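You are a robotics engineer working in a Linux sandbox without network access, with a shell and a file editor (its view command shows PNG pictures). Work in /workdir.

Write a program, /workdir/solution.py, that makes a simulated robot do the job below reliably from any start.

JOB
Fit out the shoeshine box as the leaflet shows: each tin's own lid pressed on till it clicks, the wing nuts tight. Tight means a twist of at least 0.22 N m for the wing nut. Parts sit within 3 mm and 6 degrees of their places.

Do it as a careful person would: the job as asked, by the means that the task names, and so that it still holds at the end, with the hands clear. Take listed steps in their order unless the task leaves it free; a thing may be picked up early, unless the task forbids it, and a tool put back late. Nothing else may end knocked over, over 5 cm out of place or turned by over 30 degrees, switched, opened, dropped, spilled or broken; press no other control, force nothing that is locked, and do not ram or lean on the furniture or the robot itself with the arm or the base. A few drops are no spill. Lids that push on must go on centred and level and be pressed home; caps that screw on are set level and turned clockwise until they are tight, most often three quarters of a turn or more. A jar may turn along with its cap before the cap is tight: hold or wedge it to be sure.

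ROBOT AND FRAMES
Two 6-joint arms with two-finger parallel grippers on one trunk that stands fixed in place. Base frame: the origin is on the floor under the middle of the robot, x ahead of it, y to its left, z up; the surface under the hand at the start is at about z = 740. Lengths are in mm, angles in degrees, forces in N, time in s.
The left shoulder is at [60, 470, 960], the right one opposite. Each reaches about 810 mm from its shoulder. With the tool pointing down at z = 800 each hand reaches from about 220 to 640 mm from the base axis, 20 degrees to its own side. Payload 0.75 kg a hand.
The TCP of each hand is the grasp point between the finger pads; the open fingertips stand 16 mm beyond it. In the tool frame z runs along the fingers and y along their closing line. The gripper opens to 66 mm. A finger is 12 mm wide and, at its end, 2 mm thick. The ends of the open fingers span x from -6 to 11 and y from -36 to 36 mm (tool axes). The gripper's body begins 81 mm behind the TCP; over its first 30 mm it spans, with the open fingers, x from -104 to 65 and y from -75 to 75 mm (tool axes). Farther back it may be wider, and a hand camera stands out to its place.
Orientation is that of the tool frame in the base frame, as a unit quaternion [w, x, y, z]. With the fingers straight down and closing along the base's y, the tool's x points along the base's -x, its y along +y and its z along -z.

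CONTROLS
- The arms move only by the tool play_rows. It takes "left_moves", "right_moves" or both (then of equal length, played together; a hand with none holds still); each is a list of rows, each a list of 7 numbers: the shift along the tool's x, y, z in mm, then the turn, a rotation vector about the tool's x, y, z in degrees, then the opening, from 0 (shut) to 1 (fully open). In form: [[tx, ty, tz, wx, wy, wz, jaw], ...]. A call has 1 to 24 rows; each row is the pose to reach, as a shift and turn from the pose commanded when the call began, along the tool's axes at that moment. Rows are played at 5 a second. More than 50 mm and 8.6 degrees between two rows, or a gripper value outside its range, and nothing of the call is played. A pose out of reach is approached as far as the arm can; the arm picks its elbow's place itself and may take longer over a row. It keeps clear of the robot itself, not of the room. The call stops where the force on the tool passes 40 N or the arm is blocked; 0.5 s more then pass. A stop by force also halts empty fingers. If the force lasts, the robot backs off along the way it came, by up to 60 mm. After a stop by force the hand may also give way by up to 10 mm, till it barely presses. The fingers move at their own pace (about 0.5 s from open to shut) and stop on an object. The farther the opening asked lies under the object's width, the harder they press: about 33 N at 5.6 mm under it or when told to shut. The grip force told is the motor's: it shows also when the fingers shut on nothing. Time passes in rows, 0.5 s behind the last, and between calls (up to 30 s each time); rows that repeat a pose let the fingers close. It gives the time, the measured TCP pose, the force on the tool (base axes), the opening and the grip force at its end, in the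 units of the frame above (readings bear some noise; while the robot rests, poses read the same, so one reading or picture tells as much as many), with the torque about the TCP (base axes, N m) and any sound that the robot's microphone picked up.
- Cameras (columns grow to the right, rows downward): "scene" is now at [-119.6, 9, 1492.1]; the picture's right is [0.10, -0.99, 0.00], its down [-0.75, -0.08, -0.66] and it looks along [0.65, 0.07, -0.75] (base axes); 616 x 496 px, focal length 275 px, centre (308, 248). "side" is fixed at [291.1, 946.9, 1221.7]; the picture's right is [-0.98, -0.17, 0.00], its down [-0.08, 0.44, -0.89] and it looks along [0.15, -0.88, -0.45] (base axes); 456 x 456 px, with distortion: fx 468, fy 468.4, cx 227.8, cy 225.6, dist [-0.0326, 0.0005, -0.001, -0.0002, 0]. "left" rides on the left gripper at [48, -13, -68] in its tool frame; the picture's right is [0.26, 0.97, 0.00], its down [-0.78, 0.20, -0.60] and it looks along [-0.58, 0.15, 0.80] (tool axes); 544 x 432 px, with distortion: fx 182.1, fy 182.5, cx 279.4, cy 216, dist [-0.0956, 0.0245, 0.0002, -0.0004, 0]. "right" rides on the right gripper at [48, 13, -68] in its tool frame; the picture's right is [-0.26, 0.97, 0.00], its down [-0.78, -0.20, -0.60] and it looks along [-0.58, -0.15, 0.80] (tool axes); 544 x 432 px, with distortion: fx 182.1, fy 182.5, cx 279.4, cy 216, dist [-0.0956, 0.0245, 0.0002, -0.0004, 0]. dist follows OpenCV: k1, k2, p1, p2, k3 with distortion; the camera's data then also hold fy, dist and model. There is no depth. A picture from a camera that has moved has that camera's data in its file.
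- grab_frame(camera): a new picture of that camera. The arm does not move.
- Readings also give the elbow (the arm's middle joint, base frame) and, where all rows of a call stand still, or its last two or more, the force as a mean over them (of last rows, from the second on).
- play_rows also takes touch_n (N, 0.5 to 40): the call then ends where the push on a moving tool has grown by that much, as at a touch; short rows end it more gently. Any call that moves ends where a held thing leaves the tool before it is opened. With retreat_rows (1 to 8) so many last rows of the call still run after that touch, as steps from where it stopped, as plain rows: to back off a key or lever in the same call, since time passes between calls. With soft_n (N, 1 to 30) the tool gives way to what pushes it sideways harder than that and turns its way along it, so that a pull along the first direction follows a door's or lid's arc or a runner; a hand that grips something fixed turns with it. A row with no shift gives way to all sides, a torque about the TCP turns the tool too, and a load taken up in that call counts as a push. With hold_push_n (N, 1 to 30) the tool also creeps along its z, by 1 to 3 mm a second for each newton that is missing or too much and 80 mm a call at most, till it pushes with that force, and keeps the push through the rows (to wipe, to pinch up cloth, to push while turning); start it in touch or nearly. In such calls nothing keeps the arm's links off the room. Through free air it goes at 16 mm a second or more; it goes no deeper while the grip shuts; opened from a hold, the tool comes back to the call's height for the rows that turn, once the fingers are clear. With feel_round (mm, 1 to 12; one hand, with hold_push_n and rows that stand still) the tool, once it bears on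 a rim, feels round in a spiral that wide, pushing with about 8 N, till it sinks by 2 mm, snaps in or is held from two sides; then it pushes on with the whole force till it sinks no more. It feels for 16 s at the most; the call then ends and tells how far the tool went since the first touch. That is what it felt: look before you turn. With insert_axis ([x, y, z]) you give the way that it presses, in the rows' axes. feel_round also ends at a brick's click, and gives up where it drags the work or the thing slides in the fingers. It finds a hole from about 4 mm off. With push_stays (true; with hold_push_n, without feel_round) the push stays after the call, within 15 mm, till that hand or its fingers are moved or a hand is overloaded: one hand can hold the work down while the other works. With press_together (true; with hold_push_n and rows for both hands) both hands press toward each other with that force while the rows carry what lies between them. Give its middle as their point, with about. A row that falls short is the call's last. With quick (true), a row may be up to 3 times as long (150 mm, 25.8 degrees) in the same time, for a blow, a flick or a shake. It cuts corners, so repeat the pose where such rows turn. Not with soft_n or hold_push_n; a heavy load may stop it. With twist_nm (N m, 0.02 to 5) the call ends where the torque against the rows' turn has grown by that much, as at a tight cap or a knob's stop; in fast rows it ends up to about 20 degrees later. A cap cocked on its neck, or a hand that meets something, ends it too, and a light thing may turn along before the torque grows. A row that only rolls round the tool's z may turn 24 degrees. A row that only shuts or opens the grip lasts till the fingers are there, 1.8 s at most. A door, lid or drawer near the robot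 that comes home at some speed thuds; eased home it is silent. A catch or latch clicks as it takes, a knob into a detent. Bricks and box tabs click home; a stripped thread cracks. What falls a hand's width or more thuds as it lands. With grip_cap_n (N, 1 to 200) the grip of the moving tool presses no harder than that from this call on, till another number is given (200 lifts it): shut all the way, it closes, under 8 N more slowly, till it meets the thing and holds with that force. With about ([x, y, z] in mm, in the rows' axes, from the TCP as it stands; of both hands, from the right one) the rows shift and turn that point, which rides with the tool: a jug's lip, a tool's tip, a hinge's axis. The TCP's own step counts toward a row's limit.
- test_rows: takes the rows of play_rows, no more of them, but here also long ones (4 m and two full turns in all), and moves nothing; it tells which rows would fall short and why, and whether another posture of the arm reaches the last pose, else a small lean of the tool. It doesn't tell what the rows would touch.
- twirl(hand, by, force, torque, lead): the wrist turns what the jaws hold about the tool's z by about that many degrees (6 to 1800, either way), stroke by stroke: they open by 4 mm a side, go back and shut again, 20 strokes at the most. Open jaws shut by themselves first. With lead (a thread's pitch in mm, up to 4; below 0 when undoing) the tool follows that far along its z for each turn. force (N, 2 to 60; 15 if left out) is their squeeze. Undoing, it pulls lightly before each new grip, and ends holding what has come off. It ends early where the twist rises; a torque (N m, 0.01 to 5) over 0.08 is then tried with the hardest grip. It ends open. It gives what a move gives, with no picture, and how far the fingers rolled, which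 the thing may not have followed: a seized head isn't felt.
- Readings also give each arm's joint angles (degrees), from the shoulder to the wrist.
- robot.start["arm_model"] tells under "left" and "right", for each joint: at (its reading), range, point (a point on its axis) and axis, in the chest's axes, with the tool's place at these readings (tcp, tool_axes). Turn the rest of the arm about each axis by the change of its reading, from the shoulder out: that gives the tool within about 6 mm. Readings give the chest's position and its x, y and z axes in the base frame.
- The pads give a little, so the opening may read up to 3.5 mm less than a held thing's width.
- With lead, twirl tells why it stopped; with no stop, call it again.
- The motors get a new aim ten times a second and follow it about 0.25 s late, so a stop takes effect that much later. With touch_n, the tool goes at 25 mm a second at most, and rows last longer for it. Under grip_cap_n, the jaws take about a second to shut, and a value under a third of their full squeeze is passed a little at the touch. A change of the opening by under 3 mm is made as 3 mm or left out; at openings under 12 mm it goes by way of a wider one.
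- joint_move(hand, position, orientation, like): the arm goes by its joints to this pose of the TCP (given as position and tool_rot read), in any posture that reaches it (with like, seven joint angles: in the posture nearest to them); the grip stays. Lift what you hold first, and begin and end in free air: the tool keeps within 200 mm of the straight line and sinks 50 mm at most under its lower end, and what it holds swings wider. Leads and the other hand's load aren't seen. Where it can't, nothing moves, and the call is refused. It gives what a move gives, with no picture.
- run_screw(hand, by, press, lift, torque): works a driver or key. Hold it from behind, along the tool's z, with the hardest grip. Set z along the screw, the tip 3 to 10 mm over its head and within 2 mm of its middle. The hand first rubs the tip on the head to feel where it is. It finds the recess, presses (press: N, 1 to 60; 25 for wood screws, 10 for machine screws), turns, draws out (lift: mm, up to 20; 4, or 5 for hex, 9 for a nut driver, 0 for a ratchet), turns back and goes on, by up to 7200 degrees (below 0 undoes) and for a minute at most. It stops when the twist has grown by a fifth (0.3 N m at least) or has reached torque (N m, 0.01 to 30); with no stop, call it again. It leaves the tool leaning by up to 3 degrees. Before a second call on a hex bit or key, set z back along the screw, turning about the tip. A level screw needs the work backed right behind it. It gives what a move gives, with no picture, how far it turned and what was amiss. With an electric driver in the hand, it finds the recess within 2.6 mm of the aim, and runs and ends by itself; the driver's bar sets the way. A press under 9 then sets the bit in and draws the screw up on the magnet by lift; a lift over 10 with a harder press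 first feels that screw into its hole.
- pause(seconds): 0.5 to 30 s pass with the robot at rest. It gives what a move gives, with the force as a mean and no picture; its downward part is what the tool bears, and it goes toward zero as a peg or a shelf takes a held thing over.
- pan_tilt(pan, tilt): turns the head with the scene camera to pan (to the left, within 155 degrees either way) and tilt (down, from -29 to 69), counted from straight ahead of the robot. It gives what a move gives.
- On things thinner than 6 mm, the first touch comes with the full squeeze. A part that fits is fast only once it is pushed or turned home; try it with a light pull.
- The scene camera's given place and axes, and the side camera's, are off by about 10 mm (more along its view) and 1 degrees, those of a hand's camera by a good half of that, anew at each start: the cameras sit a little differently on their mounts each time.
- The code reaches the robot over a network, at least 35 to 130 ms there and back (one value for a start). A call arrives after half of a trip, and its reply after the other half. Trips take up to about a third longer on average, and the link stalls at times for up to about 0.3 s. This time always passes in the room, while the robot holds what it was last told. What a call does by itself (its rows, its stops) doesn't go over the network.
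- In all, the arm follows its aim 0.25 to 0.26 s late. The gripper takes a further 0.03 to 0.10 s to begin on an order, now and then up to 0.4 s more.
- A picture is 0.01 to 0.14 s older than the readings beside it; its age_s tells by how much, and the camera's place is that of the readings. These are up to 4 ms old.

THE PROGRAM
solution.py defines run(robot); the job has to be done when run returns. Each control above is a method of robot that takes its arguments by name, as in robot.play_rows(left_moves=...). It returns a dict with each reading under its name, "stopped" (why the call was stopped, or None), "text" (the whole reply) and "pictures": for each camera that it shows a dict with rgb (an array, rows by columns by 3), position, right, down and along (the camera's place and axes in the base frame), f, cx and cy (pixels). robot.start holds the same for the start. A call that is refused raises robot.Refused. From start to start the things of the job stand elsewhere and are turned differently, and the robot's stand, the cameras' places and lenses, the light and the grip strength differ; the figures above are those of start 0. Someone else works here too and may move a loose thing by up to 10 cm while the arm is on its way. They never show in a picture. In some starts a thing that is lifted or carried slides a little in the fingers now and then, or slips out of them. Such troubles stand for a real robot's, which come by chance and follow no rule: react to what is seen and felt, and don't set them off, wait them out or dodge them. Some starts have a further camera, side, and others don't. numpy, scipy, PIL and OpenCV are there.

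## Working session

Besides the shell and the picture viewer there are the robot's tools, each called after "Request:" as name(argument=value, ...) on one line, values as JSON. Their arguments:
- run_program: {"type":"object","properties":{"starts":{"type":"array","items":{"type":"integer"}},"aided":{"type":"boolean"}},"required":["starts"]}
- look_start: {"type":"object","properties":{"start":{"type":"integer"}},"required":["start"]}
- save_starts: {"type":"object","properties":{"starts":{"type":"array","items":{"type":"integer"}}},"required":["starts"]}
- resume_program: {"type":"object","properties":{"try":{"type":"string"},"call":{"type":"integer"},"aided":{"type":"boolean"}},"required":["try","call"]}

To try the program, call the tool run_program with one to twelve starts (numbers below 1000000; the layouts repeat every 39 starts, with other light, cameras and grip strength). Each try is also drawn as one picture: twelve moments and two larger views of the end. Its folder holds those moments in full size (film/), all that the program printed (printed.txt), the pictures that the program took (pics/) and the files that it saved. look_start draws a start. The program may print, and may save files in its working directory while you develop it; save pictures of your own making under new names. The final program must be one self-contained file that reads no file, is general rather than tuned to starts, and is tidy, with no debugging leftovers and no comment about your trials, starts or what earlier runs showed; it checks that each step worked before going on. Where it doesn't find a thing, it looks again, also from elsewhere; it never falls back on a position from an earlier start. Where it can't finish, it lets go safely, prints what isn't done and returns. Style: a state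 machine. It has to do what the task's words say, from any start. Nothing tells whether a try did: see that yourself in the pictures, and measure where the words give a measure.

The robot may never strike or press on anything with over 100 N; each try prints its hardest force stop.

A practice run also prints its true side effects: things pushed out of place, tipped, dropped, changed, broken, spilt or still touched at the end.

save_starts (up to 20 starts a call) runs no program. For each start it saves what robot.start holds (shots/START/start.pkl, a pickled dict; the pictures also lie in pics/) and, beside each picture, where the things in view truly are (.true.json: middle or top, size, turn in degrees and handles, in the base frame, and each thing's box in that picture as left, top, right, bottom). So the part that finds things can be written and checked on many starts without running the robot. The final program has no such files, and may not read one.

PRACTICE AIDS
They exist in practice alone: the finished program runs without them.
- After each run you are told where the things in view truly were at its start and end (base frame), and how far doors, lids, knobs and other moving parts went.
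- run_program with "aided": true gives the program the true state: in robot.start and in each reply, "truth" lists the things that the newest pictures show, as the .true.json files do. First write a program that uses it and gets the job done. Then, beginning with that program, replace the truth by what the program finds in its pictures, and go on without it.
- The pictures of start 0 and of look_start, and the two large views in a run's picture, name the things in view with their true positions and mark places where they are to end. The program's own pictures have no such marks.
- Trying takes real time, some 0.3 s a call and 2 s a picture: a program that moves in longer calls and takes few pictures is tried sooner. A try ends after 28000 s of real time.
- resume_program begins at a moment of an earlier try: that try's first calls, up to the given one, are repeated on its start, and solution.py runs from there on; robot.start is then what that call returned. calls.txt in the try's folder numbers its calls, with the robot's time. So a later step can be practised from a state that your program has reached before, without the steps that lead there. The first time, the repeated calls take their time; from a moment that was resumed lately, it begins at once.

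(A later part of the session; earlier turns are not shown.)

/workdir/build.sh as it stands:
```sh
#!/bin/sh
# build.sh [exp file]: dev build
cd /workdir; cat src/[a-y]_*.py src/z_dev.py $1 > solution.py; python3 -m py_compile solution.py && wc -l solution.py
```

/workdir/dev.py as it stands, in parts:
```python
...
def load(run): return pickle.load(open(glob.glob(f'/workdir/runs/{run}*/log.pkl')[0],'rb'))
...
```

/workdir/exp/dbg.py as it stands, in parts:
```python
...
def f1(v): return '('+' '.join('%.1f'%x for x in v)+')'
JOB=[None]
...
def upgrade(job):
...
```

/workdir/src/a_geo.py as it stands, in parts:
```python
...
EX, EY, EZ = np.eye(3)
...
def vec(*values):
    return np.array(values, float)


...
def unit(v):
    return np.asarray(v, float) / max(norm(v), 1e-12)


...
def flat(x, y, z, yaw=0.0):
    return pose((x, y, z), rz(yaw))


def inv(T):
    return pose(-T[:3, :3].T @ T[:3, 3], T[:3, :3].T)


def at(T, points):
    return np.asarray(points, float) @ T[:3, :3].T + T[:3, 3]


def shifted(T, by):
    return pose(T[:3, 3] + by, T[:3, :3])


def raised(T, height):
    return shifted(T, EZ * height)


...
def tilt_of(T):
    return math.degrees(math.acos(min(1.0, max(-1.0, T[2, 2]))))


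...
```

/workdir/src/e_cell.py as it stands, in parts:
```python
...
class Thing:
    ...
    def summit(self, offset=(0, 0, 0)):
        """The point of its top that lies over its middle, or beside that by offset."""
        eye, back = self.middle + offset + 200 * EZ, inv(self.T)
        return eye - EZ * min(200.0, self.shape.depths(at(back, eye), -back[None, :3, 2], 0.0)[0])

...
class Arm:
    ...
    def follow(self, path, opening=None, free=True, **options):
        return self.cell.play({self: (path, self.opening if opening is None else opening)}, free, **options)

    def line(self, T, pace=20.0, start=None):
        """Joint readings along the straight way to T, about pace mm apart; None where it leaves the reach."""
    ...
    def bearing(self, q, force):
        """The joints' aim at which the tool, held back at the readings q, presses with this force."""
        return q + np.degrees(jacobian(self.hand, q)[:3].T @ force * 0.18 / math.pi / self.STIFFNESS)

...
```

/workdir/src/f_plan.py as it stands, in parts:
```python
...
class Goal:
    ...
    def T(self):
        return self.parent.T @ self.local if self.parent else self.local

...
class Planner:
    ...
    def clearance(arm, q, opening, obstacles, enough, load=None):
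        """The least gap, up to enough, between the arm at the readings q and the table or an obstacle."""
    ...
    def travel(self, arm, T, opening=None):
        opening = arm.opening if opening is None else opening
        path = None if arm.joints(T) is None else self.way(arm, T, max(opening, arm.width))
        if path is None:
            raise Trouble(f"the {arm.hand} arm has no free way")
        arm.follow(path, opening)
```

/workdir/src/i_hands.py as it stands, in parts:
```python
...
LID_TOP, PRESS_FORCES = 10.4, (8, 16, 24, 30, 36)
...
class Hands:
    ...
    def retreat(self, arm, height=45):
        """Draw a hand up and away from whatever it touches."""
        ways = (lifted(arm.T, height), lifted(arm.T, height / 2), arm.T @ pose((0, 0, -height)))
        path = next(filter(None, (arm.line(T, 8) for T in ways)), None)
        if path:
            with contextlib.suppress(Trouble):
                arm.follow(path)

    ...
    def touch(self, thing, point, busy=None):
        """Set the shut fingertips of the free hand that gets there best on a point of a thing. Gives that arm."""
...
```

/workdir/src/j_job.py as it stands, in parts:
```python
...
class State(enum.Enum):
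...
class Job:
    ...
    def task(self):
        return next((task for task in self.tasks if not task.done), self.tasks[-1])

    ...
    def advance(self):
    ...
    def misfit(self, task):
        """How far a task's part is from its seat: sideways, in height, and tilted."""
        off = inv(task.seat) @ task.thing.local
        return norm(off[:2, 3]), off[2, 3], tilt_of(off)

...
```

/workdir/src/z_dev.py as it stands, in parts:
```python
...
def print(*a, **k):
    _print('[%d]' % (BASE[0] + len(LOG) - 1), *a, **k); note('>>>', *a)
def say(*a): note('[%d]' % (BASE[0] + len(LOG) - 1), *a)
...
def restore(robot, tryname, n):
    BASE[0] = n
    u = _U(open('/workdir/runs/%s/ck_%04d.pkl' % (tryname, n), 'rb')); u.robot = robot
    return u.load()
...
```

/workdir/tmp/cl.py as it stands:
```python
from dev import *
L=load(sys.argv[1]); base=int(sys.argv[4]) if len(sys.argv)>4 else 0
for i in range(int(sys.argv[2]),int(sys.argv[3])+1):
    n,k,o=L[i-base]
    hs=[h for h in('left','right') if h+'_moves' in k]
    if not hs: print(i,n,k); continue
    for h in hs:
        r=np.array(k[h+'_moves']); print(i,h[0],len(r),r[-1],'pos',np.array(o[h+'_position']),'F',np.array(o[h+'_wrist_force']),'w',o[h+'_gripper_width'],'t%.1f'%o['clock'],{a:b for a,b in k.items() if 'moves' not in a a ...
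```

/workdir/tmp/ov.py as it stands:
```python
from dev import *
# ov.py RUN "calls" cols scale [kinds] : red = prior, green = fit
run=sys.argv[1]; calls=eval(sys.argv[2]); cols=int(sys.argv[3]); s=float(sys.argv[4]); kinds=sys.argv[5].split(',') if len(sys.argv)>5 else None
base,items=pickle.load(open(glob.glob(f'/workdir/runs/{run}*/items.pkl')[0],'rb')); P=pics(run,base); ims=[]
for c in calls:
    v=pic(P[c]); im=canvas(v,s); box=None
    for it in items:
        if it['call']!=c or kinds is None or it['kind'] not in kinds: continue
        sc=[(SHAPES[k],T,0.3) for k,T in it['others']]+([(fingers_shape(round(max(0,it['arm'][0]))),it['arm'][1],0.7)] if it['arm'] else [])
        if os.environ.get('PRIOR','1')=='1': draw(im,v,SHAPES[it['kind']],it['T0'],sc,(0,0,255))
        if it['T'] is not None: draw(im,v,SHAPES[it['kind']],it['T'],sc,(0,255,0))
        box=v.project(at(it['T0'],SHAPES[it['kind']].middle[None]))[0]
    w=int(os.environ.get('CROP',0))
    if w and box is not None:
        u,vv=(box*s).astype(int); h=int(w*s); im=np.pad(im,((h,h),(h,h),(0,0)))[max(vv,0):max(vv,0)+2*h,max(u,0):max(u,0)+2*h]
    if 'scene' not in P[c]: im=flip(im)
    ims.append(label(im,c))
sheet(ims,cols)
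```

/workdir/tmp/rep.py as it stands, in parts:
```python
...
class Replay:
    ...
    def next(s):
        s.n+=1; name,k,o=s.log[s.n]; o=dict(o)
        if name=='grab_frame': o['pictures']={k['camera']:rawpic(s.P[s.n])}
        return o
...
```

```bash
cd /workdir && cut -c1-170 runs/049*/trace.txt | head -60
```

```text
== [987-987] t1535 cpu10 PLAN -> SLIDE 
[989]   look r pad 0.91/75 d (0.2 1.0 0.4 1.5 -0.0 -0.4)  w0.0
== [987-995] t1562 cpu2 SLIDE -> LOOK_OVER 
== [995-997] t1566 cpu0 LOOK_OVER -> PLAN missing ['foot pad']
== [997-997] t1566 cpu0 PLAN -> TRACE 
[1000]   look r box - bar - d (0.0 0.0 0.0 0.0 0.0 0.0)  w65.8
[1000]   locate foot pad 2 merit 1.29 (642.9 -301.7 753.0) tilt 27 yaw 5 (3, 3, 2, 4, 2, 2) cpu 3 true [([649.0, -301.0, 752.0], 25)]
== [997-1000] t1571 cpu3 TRACE -> LOOK_OVER 
== [1000-1002] t1579 cpu0 LOOK_OVER -> PLAN 
== [1002-1002] t1579 cpu8 PLAN -> SLIDE 
[1004]   look r pad 0.88/80 d (-0.4 -0.4 -0.0 -0.2 0.2 -0.5)  w0.0
== [1002-1011] t1604 cpu1 SLIDE -> LOOK_OVER 
== [1011-1013] t1608 cpu0 LOOK_OVER -> PLAN missing ['foot pad']
== [1013-1013] t1608 cpu0 PLAN -> TRACE 
[1016]   look r box - bar - d (0.0 0.0 0.0 0.0 0.0 0.0)  w65.7
[1016]   locate foot pad 2 merit 1.26 (641.7 -288.7 751.3) tilt 27 yaw 2 (3, 3, 2, 4, 2, 2) cpu 3 true [([647.0, -288.0, 752.0], 25)]
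== [1013-1016] t1613 cpu3 TRACE -> LOOK_OVER 
== [1016-1018] t1621 cpu0 LOOK_OVER -> PLAN 
== [1018-1018] t1621 cpu9 PLAN -> SLIDE 
[1020]   look r pad 0.88/83 d (0.1 0.5 0.4 -0.4 -0.3 0.1)  w0.0
== [1018-1025] t1646 cpu1 SLIDE -> LOOK_OVER 
== [1025-1027] t1650 cpu0 LOOK_OVER -> PLAN missing ['foot pad']
== [1027-1027] t1650 cpu0 PLAN -> TRACE 
[1030]   look r box 0.87/63 bar - d (0.0 -0.0 0.0 0.0 0.0 -0.0)  w66.0
[1030]   locate foot pad 2 merit 1.33 (642.8 -276.6 752.2) tilt 27 yaw 1 (3, 3, 2, 4, 2, 2) cpu 3 true [([649.0, -275.0, 752.0], 25)]
== [1027-1030] t1654 cpu3 TRACE -> LOOK_OVER 
== [1030-1032] t1662 cpu0 LOOK_OVER -> PLAN 
== [1032-1032] t1662 cpu9 PLAN -> SLIDE 
[1034]   look r pad 0.81/84 d (0.0 0.4 0.3 0.7 0.1 -0.0)  w0.0
== [1032-1040] t1687 cpu1 SLIDE -> LOOK_OVER 
== [1040-1042] t1692 cpu0 LOOK_OVER -> PLAN missing ['foot pad']
== [1042-1042] t1692 cpu0 PLAN -> TRACE 
[1045]   look r box 0.93/23 bar - d (-0.0 -0.0 0.0 0.0 -0.0 0.0)  w66.0
[1045]   locate foot pad 2 merit 1.34 (623.5 -209.3 751.5) tilt 26 yaw -10 (3, 3, 2, 4, 2, 2) cpu 4 true [([629.0, -208.0, 752.0], 25)]
== [1042-1045] t1697 cpu4 TRACE -> LOOK_OVER 
== [1045-1047] t1706 cpu0 LOOK_OVER -> PLAN 
== [1047-1047] t1706 cpu6 PLAN -> APPROACH foot pad at (618.2 -208.3 740.6) -> box right cost 19.5 lean 42 drop 0
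[1049]   look r box 0.94/35 bar - pad 0.72/76 d (0.3 0.4 0.1 0.4 -0.4 0.3)  w66.0
== [1047-1049] t1717 cpu0 APPROACH -> PICK 
[1051]   look r pad 0.72/59 d (-0.2 0.3 0.2 -1.1 0.3 -0.0)  w66.0
[1056]   look r pad 0.72/49 d (1.1 -0.8 1.6 0.6 -0.3 -0.3)  w55.6
== [1049-1056] t1724 cpu0 PICK -> INSERT 
[1058]   look r box 0.80/89 bar 0.83/37 pad 0.67/49 d (-0.4 0.0 -0.0 0.0 0.2 0.1) seat (1.3 -2.4 47.6) tilt 0.2 w55.6
[1060]   look r box 0.83/97 bar 0.96/27 pad 0.65/49 d (-0.2 0.0 -0.0 0.1 0.1 0.0) seat (0.4 1.0 23.7) tilt 0.2 w55.6
[1062]   look r box 0.81/96 bar 0.98/12 pad 0.64/49 d (-0.0 -0.0 -0.2 -0.1 0.2 0.0) seat (-0.7 1.4 16.0) tilt 0.3 w55.6
[1068]    !! play_rows None ['the right tool went since the first touch: [-2.4, -0.2, 0.1]']
[1069]   look r box 0.81/97 bar 0.98/10 pad 0.69/48 d (-0.1 -0.2 -0.5 0.2 1.4 -0.2) seat (-1.0 0.4 12.4) tilt 0.9 w55.6
[1073]   look r box 0.81/96 bar 0.97/12 pad 0.70/48 d (0.1 -0.0 -0.0 0.1 0.0 0.1) seat (0.9 -0.5 12.4) tilt 0.8 w55.6
[1074]   look l box 0.75/168 bar 0.85/72 pad 0.83/47 d (-0.1 -0.1 -0.1 -0.3 -0.0 -0.0) seat (1.0 -0.2 12.3) tilt 1.1 w65.5
[1081]    !! play_rows None ['the right tool went since the first touch: [0.7, -2.1, 0.3]']
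[1082]   look r box 0.80/97 bar 0.98/12 pad 0.69/47 d (-0.1 0.1 -0.0 0.4 0.3 0.0) seat (2.2 1.5 13.0) tilt 0.7 w55.6
[1083]   look l box 0.71/158W bar 0.82/72 pad 0.85/47 d (-0.2 0.0 0.4 -0.3 -0.1 0.0) seat (-0.0 1.1 13.7) tilt 0.7 w65.5
[1085]   look r box 0.81/98 bar 0.99/12 pad 0.72/47W d (0.2 -0.0 -0.2 0.6 -0.0 -0.1) seat (1.7 0.1 13.2) tilt 0.5 w55.6
[1086]   look l box 0.74/160 bar 0.83/72 pad 0.83/47 d (0.0 -0.2 -0.4 -0.4 0.1 -0.0) seat (1.2 0.4 12.6) tilt 0.1 w65.5
[1093]    !! play_rows None ['the right tool went since the first touch: [-15.9, 13.0, -0.1]']
[1094]   look r box 0.74/101 bar 0.74/27 pad 0.68/46 d (-0.1 0.4 0.4 0.3 0.2 0.2) seat (-12.0 -8.3 13.7) tilt 0.2 w55.6
[1095]   look l box 0.69/153 bar 0.84/73 pad 0.84/48 d (0.1 -0.1 -0.2 -0.2 0.1 -0.1) seat (-12.8 -8.0 13.3) tilt 0.4 w65.5
[1097]   look r box 0.77/103 bar 0.65/34 pad 0.68/46 d (-0.3 0.3 0.4 0.4 -0.3 0.2) seat (-13.9 -9.2 13.5) tilt 0.7 w55.6
[1098]   look l box 0.74/153 bar 0.85/73 pad 0.83/48 d (0.4 -0.1 -0.3 -0.5 -0.0 0.0) seat (-15.3 -9.0 12.9) tilt 0.2 w65.5
[1105]    !! play_rows None ['the right tool went since the first touch: [-0.7, -4.2, -0.3]']
```

```bash
cd /workdir; sed -n '/\[386-386\]/,/\[413-423\]/p' runs/048*/trace.txt | cut -c1-170; ./py tmp/cl.py 048 400 408 | cut -c1-200; sed -n '60,120p' runs/049*/trace.txt | cut -c1-170
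```

```text
== [386-386] t661 cpu2 PLAN -> APPROACH black lid at (300.3 377.6 740.0) -> box left cost 1.4 lean 20 drop 8
[389]   look l lid 0.91/107 d (0.1 -0.6 -0.0 0.0 -0.0 -0.0)  w65.6
== [386-389] t670 cpu0 APPROACH -> PICK 
[391]   look l lid 0.91/109 d (0.1 -0.1 -0.0 -0.0 -0.0 -0.0)  w65.6
[395]   look l lid 0.81/110 d (0.1 -0.8 0.1 0.3 -0.1 0.1)  w57.0
== [389-395] t676 cpu0 PICK -> INSERT 
[398]   look l box 0.80/192 lid 0.82/110 d (0.0 -0.1 -0.1 -0.0 0.1 -0.0) seat (0.0 1.3 44.1) tilt 0.6 w57.0
[400]   look l box 0.80/166 lid 0.84/110 d (-0.1 0.0 0.1 0.0 0.2 -0.0) seat (1.5 0.3 19.0) tilt 0.2 w57.0
[402]   look l box 0.72/152 lid 0.79/110 d (0.1 -0.0 -0.1 -0.0 -0.1 0.0) seat (0.3 0.0 11.7) tilt 0.2 w57.0
== [395-407] t695 cpu1 INSERT -> VERIFY 
[408]   look l box 0.76/250 d (-0.7 -0.6 -0.0 0.0 -0.0 0.1)  w61.8
[411]   look l box 0.78/384 d (-0.8 -0.3 -0.0 0.0 -0.0 0.0)  w66.0
[413]   look l box 0.75/239 d (-0.2 -0.0 -0.0 0.0 -0.0 -0.0)  w66.0
[413]   verify lid 0.69 1.08 0.72 1.02 0.72 1.00 d (0.2 -0.7 4.4 16.2 -1.1 -0.0)
== [407-413] t708 cpu4 VERIFY -> CHECK (1.3 4.4 16.2) true in box (-92.6 -41.0 14.0) tilt 16
== [413-413] t708 cpu0 CHECK -> NUDGE 
[418]   look l box 0.68/258 d (-0.1 -0.5 0.0 0.0 -0.0 0.1)  w0.0
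== [413-423] t745 cpu14 NUDGE -> VERIFY 
[1105]    !! play_rows None ['the right tool went since the first touch: [-0.7, -4.2, -0.3]']
[1106]   look r box 0.84/95 bar 0.87/15 pad 0.72/46 d (-0.4 0.1 0.4 0.2 0.6 -0.6) seat (9.8 7.1 13.3) tilt 0.8 w55.5
[1107]   look l box 0.75/152 bar 0.83/98 pad 0.87/45 d (-0.2 -0.1 0.0 0.3 0.3 -0.2) seat (9.8 7.3 13.2) tilt 1.1 w65.5
>>> INSERT: the foot pad does not go in
== [1056-1108] t1840 cpu6 INSERT -> RECOVER 
== [1108-1109] t1841 cpu0 RECOVER -> LOOK_OVER 
== [1109-1113] t1854 cpu0 LOOK_OVER -> PLAN 
== [1113-1113] t1854 cpu0 PLAN -> SET_DOWN 
[1116]   look r pad 0.80/46W d (-12.9 -0.8 -2.4 -0.3 6.1 -0.1)  w55.5
[1118]   look r pad 0.79/46 d (0.2 0.1 -0.0 0.0 -0.1 0.0)  w55.5
[1123]   look r pad 0.74/73 d (10.0 2.2 1.1 3.4 0.2 -0.1)  w65.5
== [1113-1123] t1870 cpu1 SET_DOWN -> LOOK_OVER (340.5 -541.9 741.1) true [343.0, -539.0, 753.0] yaw 180.0 tilt 0
== [1123-1126] t1878 cpu0 LOOK_OVER -> PLAN 
== [1126-1126] t1878 cpu0 PLAN -> APPROACH foot pad at (340.5 -541.9 741.1) -> box right cost 3.5 lean 35 drop 0
[1128]   look r pad 0.82/58 d (0.2 -0.3 -1.1 -0.6 -0.2 0.1)  w65.5
== [1126-1128] t1881 cpu0 APPROACH -> PICK 
[1130]   look r pad 0.82/58 d (-0.1 -0.2 -0.2 -1.1 -0.2 -0.0)  w65.5
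[1135]   look r pad 0.84/58 d (-0.4 0.1 0.1 0.6 -0.3 -0.1)  w55.2
== [1128-1135] t1888 cpu0 PICK -> INSERT 
[1138]   look r box 0.86/109 bar 0.90/29 pad 0.84/58 d (-0.0 -0.0 -0.1 0.5 -0.1 0.0) seat (-1.4 -3.4 45.7) tilt 0.7 w55.2
[1140]   look r box 0.86/124 bar 0.84/30 pad 0.86/58 d (-0.0 0.0 0.0 0.3 -0.0 0.0) seat (1.7 3.5 22.9) tilt 0.5 w55.2
[1142]   look r box 0.86/122 bar 0.89/27 pad 0.86/58 d (-0.0 0.0 0.0 0.2 -0.1 0.0) seat (0.5 3.0 15.3) tilt 0.3 w55.2
[1150]    !! play_rows stopped in row 2 (right hand): it sank and bears again, or is held from two sides; the commanded pose is now the measured one ['the right tool went
[1151]   look r box 0.80/137 bar 0.89/25 pad 0.87/58 d (0.7 -0.0 0.2 0.0 -1.8 -0.0) seat (-0.6 0.2 -0.1) tilt 0.4 w55.2
== [1135-1154] t1916 cpu1 INSERT -> VERIFY 
[1155]   look r box 0.85/266 d (-0.1 -0.0 0.0 -0.0 -0.0 -0.1)  w59.2
[1155]   verify pad 0.96 1.03 d (-0.4 0.0 -0.3 -0.1 -0.2 0.1)
== [1154-1155] t1916 cpu0 VERIFY -> CHECK (0.4 -0.3 0.2) true in box (-0.0 0.0 126.0) tilt 0
== [1155-1155] t1916 cpu0 CHECK -> LOOK_OVER 
== [1155-1157] t1923 cpu0 LOOK_OVER -> PLAN 
== [1157-1157] t1923 cpu0 PLAN -> FINISH 
>>> the box is fitted out
== [1157-1157] t1923 cpu0 FINISH -> DONE 
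>>> calls 171 real 494 cpu 70Traceback (most recent call last):
  File "/workdir/tmp/cl.py", line 4, in <module>
    n,k,o=L[i-base]
          ~^^^^^^^^
IndexError: list index out of range
```

```bash
cd /workdir && cat > exp/lid.py <<'E'
def drag(H,lid,seat,way,off,force,length):
    rest=raised(seat,7.2)
    arm=H.touch(lid,lid.summit(unit(way)*off))
    level=at(H.box.T@rest,EZ*LID_TOP)[2]-at(arm.T,(2.4,0,16))[2]
    start=raised(arm.T,min(0,level))
    say('drag',arm.hand,'lean %.0f'%(180-tilt_of(arm.T)),'level %.1f'%level)
    path=arm.line(start,1.5); path+=path[-1:]+arm.line(shifted(start,unit(way)*length),1.0,start)
    T0=arm.T
    arm.follow([arm.bearing(q,-EZ*force) for q in path],free=False)
    say('moved',f1(H.box.T[:3,:3].T@(arm.T-T0)[:3,3]),f1(arm.force))
    H.retreat(arm)
def main(robot):
    job=upgrade(restore(robot,'048_start194',407)); JOB[0]=job
    H=job.hands; lid=job.task.thing
    for off,force,length in [(14,3,9),(14,6,12),(8,3,14)]:
        job.state=State.VERIFY; job.advance()
        if job.misfit(job.task)[2]<4: break
        drag(H,lid,job.task.goal.local,-unit(lid.T[:3,2]*vec(1,1,0)),off,force,length)
    else:
        job.state=State.VERIFY; job.advance()
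E
./build.sh "exp/dbg.py exp/lid.py"
```

```text
3389 solution.py
```

Request:
resume_program(try="048_start194", call=407, aided=true)

```text
start 194: the program ran to its end; ended at 808 s after 46 calls; force stops 0; side effects: none; picture: runs/050_start194/film.png
truly, at the start (base frame, mm): shoeshine box middle [524.0, 9.0, 815.0], turned 12.0 degrees; long divider middle [458.0, -275.0, 764.0], turned 0.0 degrees; short divider middle [459.0, -317.0, 764.0], turned 0.0 degrees; short divider middle [459.0, -359.0, 764.0], turned 0.0 degrees; small black polish tin middle [491.0, 180.0, 751.0], turned 26.0 degrees; small brown polish tin middle [443.0, 350.0, 751.0], turned -50.0 degrees; small neutral polish tin middle [298.0, 486.0, 751.0], turned -62.0 degrees; blue-capped bottle middle [390.0, 213.0, 784.0], turned 178.0 degrees; red-capped bottle middle [634.0, 261.0, 784.0], turned 8.0 degrees; round dauber middle [718.0, -406.0, 782.0], turned 172.0 degrees; round dauber middle [603.0, -562.0, 782.0], turned 15.0 degrees; footrest bar middle [297.0, -73.0, 748.0], turned -94.0 degrees; rubber-topped foot pad middle [453.0, -184.0, 753.0], turned -171.0 degrees; black tin lid middle [302.0, 376.0, 745.0], turned -115.0 degrees; brown tin lid middle [266.0, 163.0, 745.0], turned -28.0 degrees; neutral tin lid middle [307.0, 285.0, 745.0], turned -94.0 degrees
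truly, at the end (base frame, mm): shoeshine box middle [445.0, 39.0, 815.0], turned -80.0 degrees; long divider middle [445.0, 39.0, 770.0], turned 100.0 degrees; short divider middle [437.0, 85.0, 770.0], turned -170.0 degrees; short divider middle [453.0, -7.0, 770.0], turned -170.0 degrees; small black polish tin middle [389.0, 123.0, 756.0], turned -131.0 degrees; small brown polish tin middle [406.0, 31.0, 756.0], turned -104.0 degrees; small neutral polish tin middle [423.0, -62.0, 756.0], turned 3.0 degrees; blue-capped bottle middle [410.0, 253.0, 784.0], turned 178.0 degrees; red-capped bottle middle [634.0, 261.0, 784.0], turned 8.0 degrees; round dauber middle [718.0, -406.0, 782.0], turned 172.0 degrees; round dauber middle [603.0, -562.0, 782.0], turned 15.0 degrees; footrest bar middle [297.0, -73.0, 748.0], turned -94.0 degrees; rubber-topped foot pad middle [453.0, -184.0, 753.0], turned -171.0 degrees; black tin lid middle [399.0, 128.0, 769.0], turned 56.0 degrees; brown tin lid middle [266.0, 163.0, 745.0], turned -28.0 degrees; neutral tin lid middle [307.0, 285.0, 745.0], turned -94.0 degrees
[453] calls 47 real 86 cpu 19
```

```bash
cd /workdir; cut -c1-170 runs/050*/trace.txt | head -40; cat src/g_find.py | sed -n '95,251p'
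```

```text
[408]   look l box 0.76/251 d (-0.7 -0.5 -0.0 0.0 -0.0 0.1)  w61.8
[411]   look l box 0.78/392 d (-0.8 -0.4 -0.0 0.0 -0.0 -0.0)  w66.0
[414]   look l box 0.76/302 d (0.1 0.1 -0.0 0.0 -0.0 0.0)  w66.0
[414]   verify lid 0.67 1.05 0.70 1.01 0.66 0.98 d (0.0 -0.1 5.3 16.1 -1.1 -0.0)
== [407-414] t713 cpu4 VERIFY -> CHECK (1.1 5.3 16.1) true in box (-92.6 -41.0 14.0) tilt 16
[417]   look l box 0.72/318 d (-0.2 0.1 0.0 -0.0 0.0 -0.0)  w0.0
[419] drag left lean 0 level -1.4
[420] moved (-2.0 7.0 -5.4) (-7.5 6.0 1.5)
[422]   look l box 0.72/280 d (-0.3 0.0 0.0 -0.0 -0.0 0.0)  w0.0
[424]   look l box 0.74/393W d (-9.3 -3.1 0.0 0.0 0.0 1.0)  w65.8
[426]   look l box 0.81/279 d (-0.1 -0.3 -0.0 0.0 -0.0 -0.1)  w65.8
[426]   verify lid 0.65 0.98 0.44 0.82 0.45 0.86 d (-4.6 8.3 3.5 -18.3 -12.0 -0.0)
== [421-426] t743 cpu5 VERIFY -> CHECK (9.1 3.5 21.9) true in box (-99.9 -31.1 11.0) tilt 22
[428]   look l box 0.73/197 d (-0.1 -0.1 0.0 0.0 -0.0 0.0)  w0.0
[431] drag left lean 0 level -2.8
[432] moved (0.8 -0.7 -1.8) (-1.5 5.2 13.0)
[434]   look l box 0.74/225 d (0.1 -0.1 0.0 0.0 0.0 0.0)  w0.0
[437]   look l box 0.77/447 d (0.1 0.3 0.0 -0.0 -0.0 -0.0)  w65.8
[440]   look l box 0.82/267 d (0.1 0.1 -0.0 0.0 -0.0 -0.0)  w65.8
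[440]   verify lid 0.53 0.61 0.55 0.72 0.59 0.70 d (-3.7 5.6 1.8 1.4 -8.3 -0.0)
== [433-440] t777 cpu5 VERIFY -> CHECK (6.3 1.8 8.4) true in box (-99.9 -31.1 12.0) tilt 21
[443]   look l box 0.81/263 d (0.1 0.2 0.0 -0.0 0.0 0.0)  w0.0
[445] drag left lean 5 level -0.9
[446] moved (11.5 3.8 0.4) (-6.8 8.7 8.2)
[448]   look l box 0.80/330 d (-0.0 0.2 0.0 -0.0 0.0 0.0)  w0.0
[451]   look l box 0.81/376 d (-0.1 -0.2 -0.0 -0.0 -0.0 -0.0)  w65.6
[453]   look l box 0.79/365 d (-0.1 0.1 0.0 0.0 0.0 0.1)  w65.6
[453]   verify lid 0.56 1.05 0.46 1.06 0.52 1.05 d (-0.6 7.8 3.7 -19.3 -5.4 -0.3)
== [447-453] t808 cpu3 VERIFY -> CHECK (7.9 3.7 20.0) true in box (-95.6 -29.8 11.0) tilt 19
>>> calls 47 real 86 cpu 19
        for row, column in pairs:
            thing, (_, T, doubt) = things[row], table[row][column]
            thing.put(None, T, *doubt)
            for view in nearest_first(views, T):
                self.cell.measure(view, thing)
            for sight in sights:
                sight.cover(thing.shape, inv(sight.eye) @ thing.T, 2.5)

    @staticmethod
    def doubt(thing, wide=False):
        """How far a thing may be from where its colours put it."""
        if thing.kind == "pad":
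            return 3, 3, 2, 4, 2, 2
        shift, yaw = (20, 3) if wide else (3, 15) if thing.kind == "nut" else (3, 2)
        return shift, shift, FLAT, FLAT, FLAT, FLAT if thing.kind in ROUND_KINDS else yaw

    def sights(self, views):
        sights = [Sight(view, self.cell.screens(view)) for view in views]
        return [sight for sight in sights if sight.usable]

    def find_all(self, things, views, near=None):
        """Look for those things that are not known, in this order; tins and lids are told apart together."""
        sights = self.sights(views) if not all(thing.known for thing in things) else []
        for thing in things if sights else []:
            kinds = ("tin", "lid") if thing.kind in ("tin", "lid") else (thing.kind,)
            for _ in range(2):
                if not thing.known:
                    self.find([t for t in things if t.kind in kinds and not t.known], sights, near)

    def take_bearings(self, views):
        """Find the large things, and by them the errors of cameras and arms, anew till all the views agree."""
        head, box, bar = views[0], self.cell.first("box"), self.cell.first("bar")
        for least in (0.93, 0.92, 0.9, 0.88, 0.85, 0.8, 0):
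            self.cell.forget()
            self.find_all([box, bar], [head])
            if not box.known:
                continue
            for view in views[1:]:
                self.cell.measure_fingers(view)
            amounts = {view: len(seen_pieces(view, box.shape, inv(view.frame().T) @ box.T)[0]) for view in views[1:]}
            self.follow_up(sorted(amounts, key=amounts.get, reverse=True), [box, bar])
            self.find_all([self.cell.first("leaflet")], [head])
            doubt = (14, 35, FLAT, FLAT, FLAT, 1)
            places = [flat(x, 0, TABLE_Z) for x in range(550, 720, 20)]
            self.table.put(None, max(places, key=lambda T: self.edge_score(self.table, T, views, doubt)), *doubt)
            self.follow_up(views, [self.table])
            if min(self.agreement([view for view in views if view.arm is arm], things)
                   for arm in (None, *self.cell.arms.values()) for things in ([box, bar], [self.table])) >= least:
                return

    def agreement(self, views, things):
        """How well some things lie on the edges in some views, as a share of what is usual."""
        fits = [(fit, USUAL_SCORE.get(t.kind, 0.75)) for view in views for t in things
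                if t.known and (fit := self.cell.measure(view, t, take=False))]
        return (sum(fit.amount * fit.score / usual for fit, usual in fits) + 4) / (sum(fit.amount for fit, _ in fits) + 5)

    def rate(self, thing, parent, local, doubt, views):
        """How well a thing at about this pose agrees with some views together, and the pose at which it does."""
        results, views = [], nearest_first(views, parent.T @ local if parent else local)
        for first in [view for view in views if view.arm][:3] or views:
            with self.cell.filter.trial():
                thing.put(parent, local, *doubt)
                self.follow_up(sorted(views, key=lambda view: view is not first), [thing])
                results.append((self.agreement(views, [thing]), thing.local))
        return max(results, key=lambda result: result[0])

    def postures(self, thing, sights, near):
        """Poses (vote, pose, doubt) of a thing that may have fallen: on the table, or also on and against others near a point."""
        def close(spots):
            return np.linalg.norm(spots[:, :2] - near[:2], axis=1) < 190

        found = [(vote, T, self.doubt(thing)) for vote, T in self.candidates(thing, sights, None)]
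        if thing.kind in DIVIDERS:
            found = [(0.4, T, LEANING) for _, T, _ in found]
        for rest in RESTS[thing.kind]:
            found += [entry + (LYING,) for entry in seek(sights, skin_of(thing.kind, thing.colour, rest), self.room_for(thing))]
        tilts = [(tilt, 90 * (thing.kind not in ROUND_KINDS)) for tilt in range(0, 181, 30)]
        for rest in [] if near is None else [UPRIGHT] + RESTS["nut"] if thing.kind == "nut" else tilts:
            skin, heights = skin_of(thing.kind, thing.colour, rest), np.r_[LEDGES, [near[2]] * (rest[0] == 0)]
            found += [entry + (PROPPED,) for entry in seek(sights, skin, close, heights, 3)]
        found = [entry for entry in sorted(found, key=lambda entry: -entry[0])[:12] if entry[0] > -0.1]
        box = self.cell.first("box")
        if near is not None and thing.kind in ("tin", "lid") and box.known:
            floors = [box.T @ flat(x, y, DECK_Z) for x in (-POCKET_X, 0, POCKET_X) for y in (-ROW_Y, ROW_Y)]
            found += [(0.1, T @ resting(thing.kind, tilt, 0), PROPPED) for T in floors if close(T[None, :3, 3]) for tilt in (0, 180)]
        return found

    def locate(self, thing, views, last=None, propped=False):
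        """The pose, however a thing lies, that agrees best with the colours and edges in some views: (merit, pose, doubt)."""
        others = [(t.shape, t.T) for t in self.cell.things if t.known and t is not self.table]
        deck = [(DECK_SHAPE, T) for shape, T in others if shape is SHAPES["box"]]

        def gap(T, solids):
            return min([gap_between(thing.shape, T, *solid, 3) for solid in solids] + [headroom(thing, T)])

        best = (0.0, None, None)
        for vote, T, doubt in self.postures(thing, self.sights(views), last if propped else None):
            score, T = self.rate(thing, None, T, doubt, views)
            merit = score + min(vote, 0.5) / 2 + min(0, gap(T, others) + 2) / 20
            merit -= (doubt is PROPPED) * (0.06 + 0.2 * (gap(raised(T, -7), others + deck) > -1))
            merit -= 0 if last is None else min(0.1, norm((T[:3, 3] - last)[:2]) / 2000)
            best = max(best, (merit, T, doubt), key=lambda entry: entry[0])
        return best

    def turn_over(self, thing, views):
        """A fallen divider looks much the same either way up: turn it if its notches say so. Tells whether they did."""
        if thing.kind not in DIVIDERS or not thing.fallen:
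            return False
        ways = (thing.local, thing.local @ pose(EZ * thing.shape.high[2], rx(180)))
        kept, turned = (self.rate(thing, None, way, LYING, views) for way in ways)
        if turned[0] > kept[0] + 0.02:
            thing.put(None, turned[1], *LYING)
            self.follow_up(views, [thing])
        return turned[0] > kept[0] + 0.02

    def look_round(self, fallen, views):
        """What has fallen may have knocked its neighbours: follow them up, and give up those that don't show."""
        for thing in self.cell.things:
            if thing.known and not thing.parent and thing.kind in GRASPS and thing is not fallen:
                if gap_between(thing.shape, thing.T, fallen.shape, fallen.T, 100) < 100:
                    doubts = thing.doubts + [LEANING] * (thing.kind in DIVIDERS and not thing.fallen)
                    fits = [fit for view in views if view.arm and (fit := self.cell.measure(view, thing, doubts=doubts))]
                    if len(fits) > 1 and not any(fit.good for fit in fits):
                        thing.lose()

    def follow_up(self, views, things):
        """Take in how some things lie in some views; what does not fit at first may fit after the rest."""
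        pairs = [(view, thing) for view in views for thing in things if thing.known]
        for _ in range(2):
            pairs = [pair for pair in pairs if (fit := self.cell.measure(*pair)) and not fit.good]

    def confirm(self, thing, view):
        """Make sure of a standing thing that did not show well: look for it round its last place."""
        thing.lose()
        self.find_all([thing], [view], thing.last[:3, 3])
        if thing.known and not ((fit := self.cell.measure(view, thing, take=False)) and fit.good):
            thing.local = None
        return thing.known

    def refresh(self):
        """Look over the table from the head: notice what is no longer where it was, and find what has not been seen."""
        view, box = self.cell.picture(), self.cell.first("box")
        loose = [t for t in self.cell.things if t.known and not t.parent and t.kind in GRASPS and not t.fallen]
        sight = Sight(view, self.cell.screens(view, loose))
        fit = self.cell.measure(view, box, False, box.doubts) if box.known else None
        if fit and fit.good and norm(unstep(inv(box.T) @ view.frame().T @ fit.T) * vec(1, 1, 0, 0, 0, 3)) > 5:
            self.cell.measure(view, box, doubts=box.doubts[1:])
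        elif not (fit and fit.good):
            box.local = None
        for thing in loose:
            place = np.r_[thing.T[:3, 3], yaw_of(thing.T)][None]
            vote, share = sight.agreement(skin_of(thing.kind, thing.colour), place, 80)
            if share[0] > 0.4 and vote[0] < 0:
                fit = self.cell.measure(view, thing, take=False)
                if fit and not fit.good:
                    thing.lose()
        self.find_all([t for t in self.cell.things if t.local is None and not t.lost], [view])
```

```bash
cd /workdir; cat > tmp/e1.py <<'E'
from tmp.ed import *
cut('f_plan','''        arm.follow(path, opening)''',None,'''        obstacles = self.obstacles(arm) if opening > arm.width + 3 else []
        tight = len(list(itertools.takewhile(lambda q: self.clearance(arm, q, opening, obstacles, 6) < 6, [arm.q] + path[:-1])))
        if obstacles and tight:
            arm.follow(path[:tight])
        if path := path[tight * bool(obstacles):]:
            arm.follow(path, opening)
''')
E
git status >/dev/null 2>&1; cat > tmp/e1.py <<'E'
from tmp.ed import *
cut('f_plan','''        arm.follow(path, opening)''',None,'''        if opening > arm.width + 3:
            obstacles = self.obstacles(arm)
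            room = next((k for k, q in enumerate([arm.q] + path[:-1]) if self.clearance(arm, q, opening, obstacles, 7) > 6), 0)
            if room:
                arm.follow(path[:room])
            path = path[room:]
        arm.follow(path, opening)
''')
E
./py tmp/e1.py; sed -i 's/for off,force,length in .*/for off,force,length in [(22,3,2),(22,5,3),(22,3,4)]:/' exp/lid.py; ./build.sh "exp/dbg.py exp/lid.py"; CROP=110 ./py tmp/ov.py 050 "[408,411,414]" 3 3 lid 2>&1 | tail -3
```

```text
3395 solution.py
```

Request:
resume_program(try="048_start194", call=407, aided=true)

```text
start 194: the program ran to its end; ended at 796 s after 48 calls; force stops 0; side effects: none; picture: runs/051_start194/film.png
truly, at the start (base frame, mm): shoeshine box middle [524.0, 9.0, 815.0], turned 12.0 degrees; long divider middle [458.0, -275.0, 764.0], turned 0.0 degrees; short divider middle [459.0, -317.0, 764.0], turned 0.0 degrees; short divider middle [459.0, -359.0, 764.0], turned 0.0 degrees; small black polish tin middle [491.0, 180.0, 751.0], turned 26.0 degrees; small brown polish tin middle [443.0, 350.0, 751.0], turned -50.0 degrees; small neutral polish tin middle [298.0, 486.0, 751.0], turned -62.0 degrees; blue-capped bottle middle [390.0, 213.0, 784.0], turned 178.0 degrees; red-capped bottle middle [634.0, 261.0, 784.0], turned 8.0 degrees; round dauber middle [718.0, -406.0, 782.0], turned 172.0 degrees; round dauber middle [603.0, -562.0, 782.0], turned 15.0 degrees; footrest bar middle [297.0, -73.0, 748.0], turned -94.0 degrees; rubber-topped foot pad middle [453.0, -184.0, 753.0], turned -171.0 degrees; black tin lid middle [302.0, 376.0, 745.0], turned -115.0 degrees; brown tin lid middle [266.0, 163.0, 745.0], turned -28.0 degrees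; neutral tin lid middle [307.0, 285.0, 745.0], turned -94.0 degrees
truly, at the end (base frame, mm): shoeshine box middle [449.0, 31.0, 815.0], turned -81.0 degrees; long divider middle [449.0, 30.0, 770.0], turned 99.0 degrees; short divider middle [442.0, 77.0, 770.0], turned -171.0 degrees; short divider middle [456.0, -16.0, 770.0], turned -171.0 degrees; small brown polish tin middle [410.0, 24.0, 756.0], turned -105.0 degrees; small neutral polish tin middle [425.0, -69.0, 756.0], turned 2.0 degrees; blue-capped bottle middle [410.0, 253.0, 784.0], turned 178.0 degrees; red-capped bottle middle [634.0, 261.0, 784.0], turned 8.0 degrees; round dauber middle [718.0, -406.0, 782.0], turned 172.0 degrees; round dauber middle [603.0, -562.0, 782.0], turned 15.0 degrees; footrest bar middle [297.0, -73.0, 748.0], turned -94.0 degrees; rubber-topped foot pad middle [453.0, -184.0, 753.0], turned -171.0 degrees; black tin lid middle [388.0, 121.0, 769.0], turned 47.0 degrees; brown tin lid middle [266.0, 163.0, 745.0], turned -28.0 degrees; neutral tin lid middle [307.0, 285.0, 745.0], turned -94.0 degrees; wing nut middle [300.0, -359.0, 750.0], turned 8.0 degrees
[455] calls 49 real 92 cpu 18
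```

```bash
cd /workdir && cut -c1-170 runs/051*/trace.txt | head -40
```

```text
[408]   look l box 0.76/251 d (-0.7 -0.5 -0.0 0.0 -0.0 0.1)  w61.8
[411]   look l box 0.78/410 d (-0.9 -0.5 0.0 0.0 0.0 -0.0)  w66.0
[413]   look l box 0.76/264 d (-0.1 0.3 -0.0 0.0 -0.0 -0.1)  w66.0
[413]   verify lid 0.70 1.07 0.68 1.02 0.61 1.02 d (0.6 -0.5 5.3 15.6 -0.8 0.0)
== [407-413] t709 cpu5 VERIFY -> CHECK (1.7 5.3 15.7) true in box (-92.6 -41.0 14.0) tilt 16
[416]   look l box 0.74/332 d (-0.2 -0.0 0.0 -0.0 -0.0 0.0)  w0.0
[418] drag left lean 5 level -3.9
[419] moved (-0.1 0.9 -2.8) (-6.6 6.3 8.8)
[421]   look l box 0.76/322 d (-0.2 0.1 0.0 -0.0 0.0 -0.0)  w0.0
[424]   look l box 0.77/466 d (-0.2 -0.3 0.0 -0.0 -0.0 -0.0)  w65.8
[426]   look l box 0.75/346 d (-0.0 0.0 0.0 -0.0 0.0 -0.0)  w65.8
[426]   verify lid 0.67 0.78 0.69 1.02 0.68 0.95 d (-0.4 -3.5 4.6 15.8 -4.4 0.1)
== [420-426] t736 cpu5 VERIFY -> CHECK (3.5 4.6 16.4) true in box (-94.2 -44.8 13.0) tilt 17
[429]   look l box 0.77/230 d (0.2 -0.2 0.0 0.0 0.0 0.0)  w0.0
[431] drag left lean 0 level -1.9
[432] moved (0.9 1.1 -1.2) (-8.1 7.6 12.0)
[434]   look l box 0.79/225 d (0.0 -0.1 0.0 0.0 0.0 0.0)  w0.0
[437]   look l box 0.79/300 d (0.1 0.3 -0.0 0.0 -0.0 -0.1)  w65.8
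[440]   look l box 0.80/325 d (-0.2 0.1 -0.0 0.0 -0.0 0.0)  w65.8
[440]   verify lid 0.47 1.01 0.50 0.98 0.54 0.98 d (-3.5 -6.3 4.2 15.4 -11.3 -0.0)
== [433-440] t765 cpu3 VERIFY -> CHECK (6.7 4.2 19.1) true in box (-97.6 -47.3 13.0) tilt 19
[443]   look l box 0.77/216 d (0.2 -0.3 -0.0 0.0 -0.0 -0.0)  w0.0
[446] drag left lean 0 level -5.7
[447] moved (2.1 2.1 -4.7) (-9.3 7.6 9.0)
[449]   look l box 0.76/218 d (-0.0 -0.0 0.0 0.0 0.0 0.0)  w0.0
[452]   look l box 0.76/215 d (-0.1 0.1 -0.0 0.0 -0.0 -0.1)  w65.6
[455]   look l box 0.72/419 d (0.1 -0.0 0.0 -0.0 0.0 0.0)  w65.6
[455]   verify lid 0.48 1.02 0.52 1.03 0.56 0.97 d (-3.2 -5.0 4.0 14.2 -12.9 -0.1)
== [448-455] t796 cpu4 VERIFY -> CHECK (5.3 4.0 19.2) true in box (-98.4 -46.2 13.0) tilt 19
>>> calls 49 real 92 cpu 18
```

View /workdir/tmp/a.png

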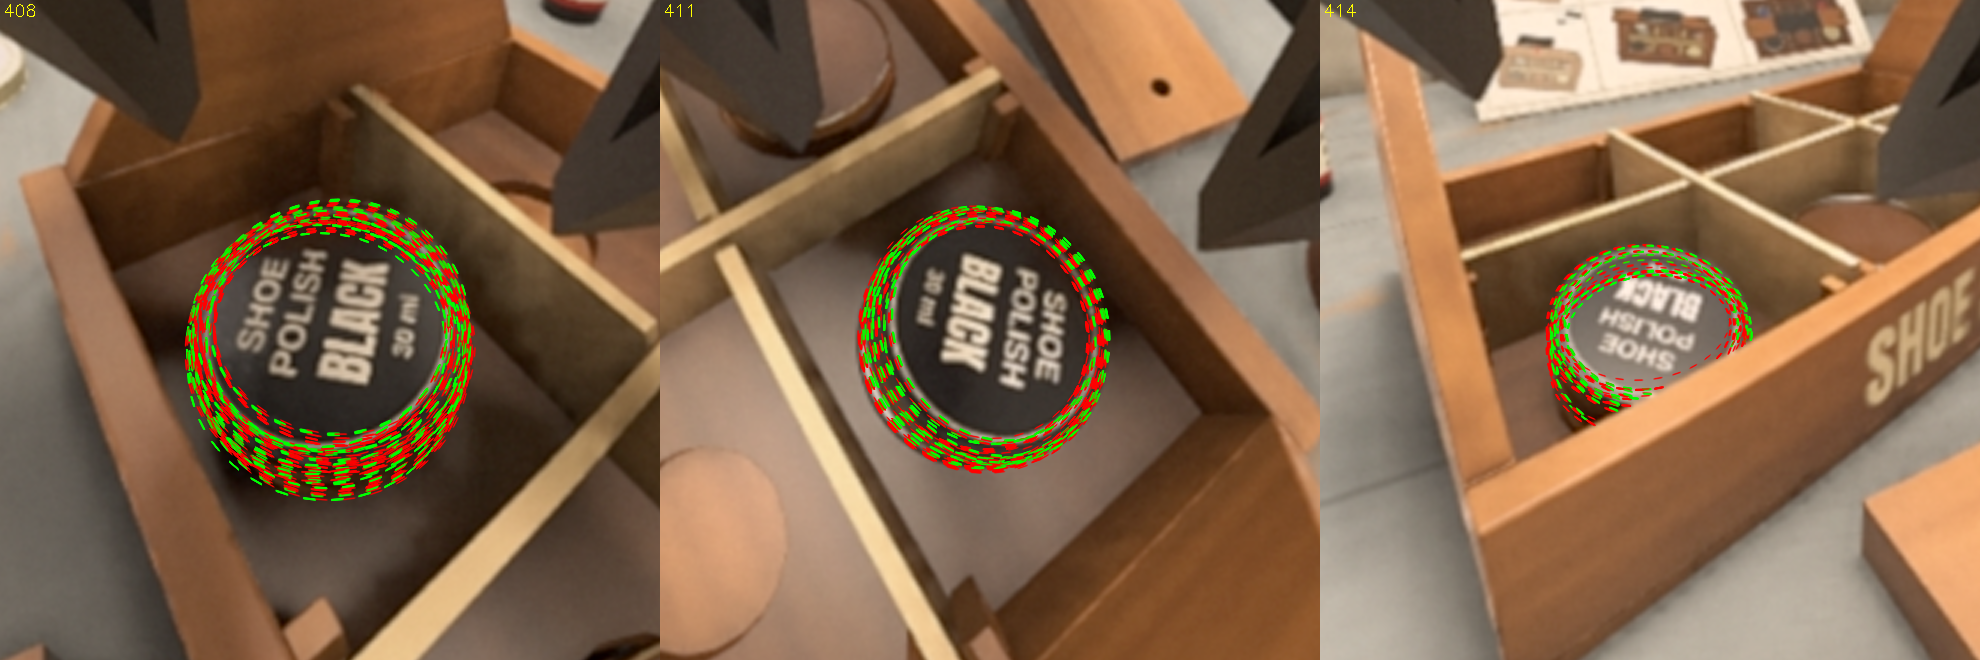

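```bash
cd /workdir && cat > tmp/tr.py <<'E'
from dev import *
# tr.py RUN base names...: truth in box frame at each picture
run,base=sys.argv[1],int(sys.argv[2]); L=load(run); last=None
for i,(n,k,o) in enumerate(L):
    ts=o.get('truth') or []
    b=[t for t in ts if 'box' in t['name']]
    if n!='grab_frame' or not b: continue
    B=flat(*b[0]['centre'][:2],740,b[0]['yaw'])
    s=' '.join('%s %s t%s'%(t['name'][:14],at(inv(B),vec(*t['centre'])).round(1),t['tilt']) for t in ts if any(w in t['name'] for w in sys.argv[3:]))
    s+=' box %s %s'%(b[0]['centre'],b[0]['yaw'])
    if s!=last: print(base+i,s)
    last=s
E
./py tmp/tr.py 050 407 black; echo; ./py tmp/tr.py 048 361 black | head -24; echo;  ./py tmp/tr.py 044_start190 0 brown | tail -12
```

```text
408 small black po [-93.1 -37.9  16. ] t180 black tin lid [-92.6 -41.   30. ] t16 box [449.0, 31.0, 815.0] -81.0
422 small black po [-91.6 -41.2  16. ] t180 black tin lid [-93.4 -33.8  29. ] t18 box [448.0, 31.0, 815.0] -81.0
424 small black po [-92.6 -41.5  16. ] t180 black tin lid [-99.9 -31.1  28. ] t22 box [445.0, 39.0, 815.0] -80.0
434 small black po [-92.6 -41.5  16. ] t180 black tin lid [-99.9 -31.1  28. ] t21 box [445.0, 39.0, 815.0] -80.0
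448 small black po [-92.4 -40.6  16. ] t180 black tin lid [-95.6 -29.8  29. ] t19 box [445.0, 39.0, 815.0] -80.0

362 small black po [-92.9 -36.9  16. ] t180 black tin lid [-365.9  -91.9    5. ] t0 box [450.0, 29.0, 815.0] -81.0
395 small black po [-92.9 -36.9  16. ] t180 black tin lid [-367.2  -93.7   32. ] t0 box [450.0, 29.0, 815.0] -81.0
398 small black po [-92.9 -36.9  16. ] t180 black tin lid [-93.2 -38.9  69. ] t1 box [450.0, 29.0, 815.0] -81.0
400 small black po [-92.9 -36.9  16. ] t180 black tin lid [-92.2 -39.1  44. ] t0 box [450.0, 29.0, 815.0] -81.0
402 small black po [-92.9 -36.9  16. ] t180 black tin lid [-93.4 -39.9  36. ] t0 box [450.0, 29.0, 815.0] -81.0
408 small black po [-93.1 -37.9  16. ] t180 black tin lid [-92.6 -41.   30. ] t16 box [449.0, 31.0, 815.0] -81.0
424 small black po [-94.1 -37.7  16. ] t180 black tin lid [-94.7 -41.7  30. ] t16 box [449.0, 31.0, 815.0] -81.0
441 small black po [-94.1 -37.7  16. ] t180 black tin lid [-94.7 -41.7  29. ] t15 box [449.0, 31.0, 815.0] -81.0
458 small black po [-97.2 -38.3  16. ] t180 black tin lid [-98.  -43.2  29. ] t15 box [449.0, 31.0, 815.0] -81.0
473 small black po [-97.  -37.3  16. ] t180 black tin lid [-95.5 -40.6  31. ] t17 box [449.0, 31.0, 815.0] -81.0
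485 black tin lid [-95.5 -40.6  31. ] t17 box [449.0, 31.0, 815.0] -81.0
487 small black po [-97.  -37.3  16. ] t180 black tin lid [-95.5 -40.6  31. ] t17 box [449.0, 31.0, 815.0] -81.0
489 black tin lid [-95.5 -40.6  31. ] t17 box [449.0, 31.0, 815.0] -81.0
493 small black po [-97.  -37.3  16. ] t180 black tin lid [-95.5 -40.6  31. ] t17 box [449.0, 31.0, 815.0] -81.0
495 black tin lid [-95.5 -40.6  31. ] t17 box [449.0, 31.0, 815.0] -81.0
497 small black po [-97.  -37.3  16. ] t180 black tin lid [-95.5 -40.6  31. ] t17 box [449.0, 31.0, 815.0] -81.0
564 black tin lid [-95.5 -40.6  31. ] t17 box [449.0, 31.0, 815.0] -81.0
607 small black po [-97.  -37.3  16. ] t180 black tin lid [-95.5 -40.6  31. ] t17 box [449.0, 31.0, 815.0] -81.0
609 black tin lid [-95.5 -40.6  31. ] t17 box [449.0, 31.0, 815.0] -81.0
620 small black po [-97.  -37.3  16. ] t180 black tin lid [-95.5 -40.6  31. ] t17 box [449.0, 31.0, 815.0] -81.0
622 black tin lid [-95.5 -40.6  31. ] t17 box [449.0, 31.0, 815.0] -81.0

364 small brown po [ -1.5 -40.   16. ] t0 brown tin lid [ -1.5 -40.   24. ] t0 box [442.0, 24.0, 815.0] -85.0
666 small brown po [ -1.4 -39.   16. ] t0 brown tin lid [ -1.4 -39.   24. ] t0 box [442.0, 24.0, 815.0] -85.0
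685 small brown po [ -1.1 -39.1  16. ] t0 brown tin lid [ -1.1 -39.1  24. ] t0 box [440.0, 25.0, 815.0] -84.0
694 small brown po [ -2.2 -40.   16. ] t0 brown tin lid [ -2.2 -40.   24. ] t0 box [441.0, 25.0, 815.0] -84.0
705 small brown po [ -1.5 -40.   16. ] t0 brown tin lid [ -1.5 -40.   24. ] t0 box [442.0, 25.0, 815.0] -85.0
723 small brown po [ -1.4 -39.   16. ] t0 brown tin lid [ -1.4 -39.   24. ] t0 box [442.0, 25.0, 815.0] -85.0
790 small brown po [ -1.5 -40.   16. ] t0 brown tin lid [ -1.5 -40.   24. ] t0 box [443.0, 25.0, 815.0] -85.0
798 small brown po [ -1.2 -40.1  16. ] t0 brown tin lid [ -1.2 -40.1  24. ] t0 box [444.0, 26.0, 815.0] -84.0
809 small brown po [ -2.2 -40.   16. ] t0 brown tin lid [ -2.2 -40.   24. ] t0 box [444.0, 26.0, 815.0] -84.0
844 small brown po [ -1.2 -40.1  16. ] t0 brown tin lid [ -1.2 -40.1  24. ] t0 box [444.0, 27.0, 815.0] -84.0
852 small brown po [ -1.2 -40.1  16. ] t0 brown tin lid [ -1.2 -40.1  24. ] t0 box [445.0, 27.0, 815.0] -84.0
908 small brown po [ -1.1 -39.1  16. ] t0 brown tin lid [ -1.1 -39.1  24. ] t0 box [444.0, 27.0, 815.0] -84.0
```

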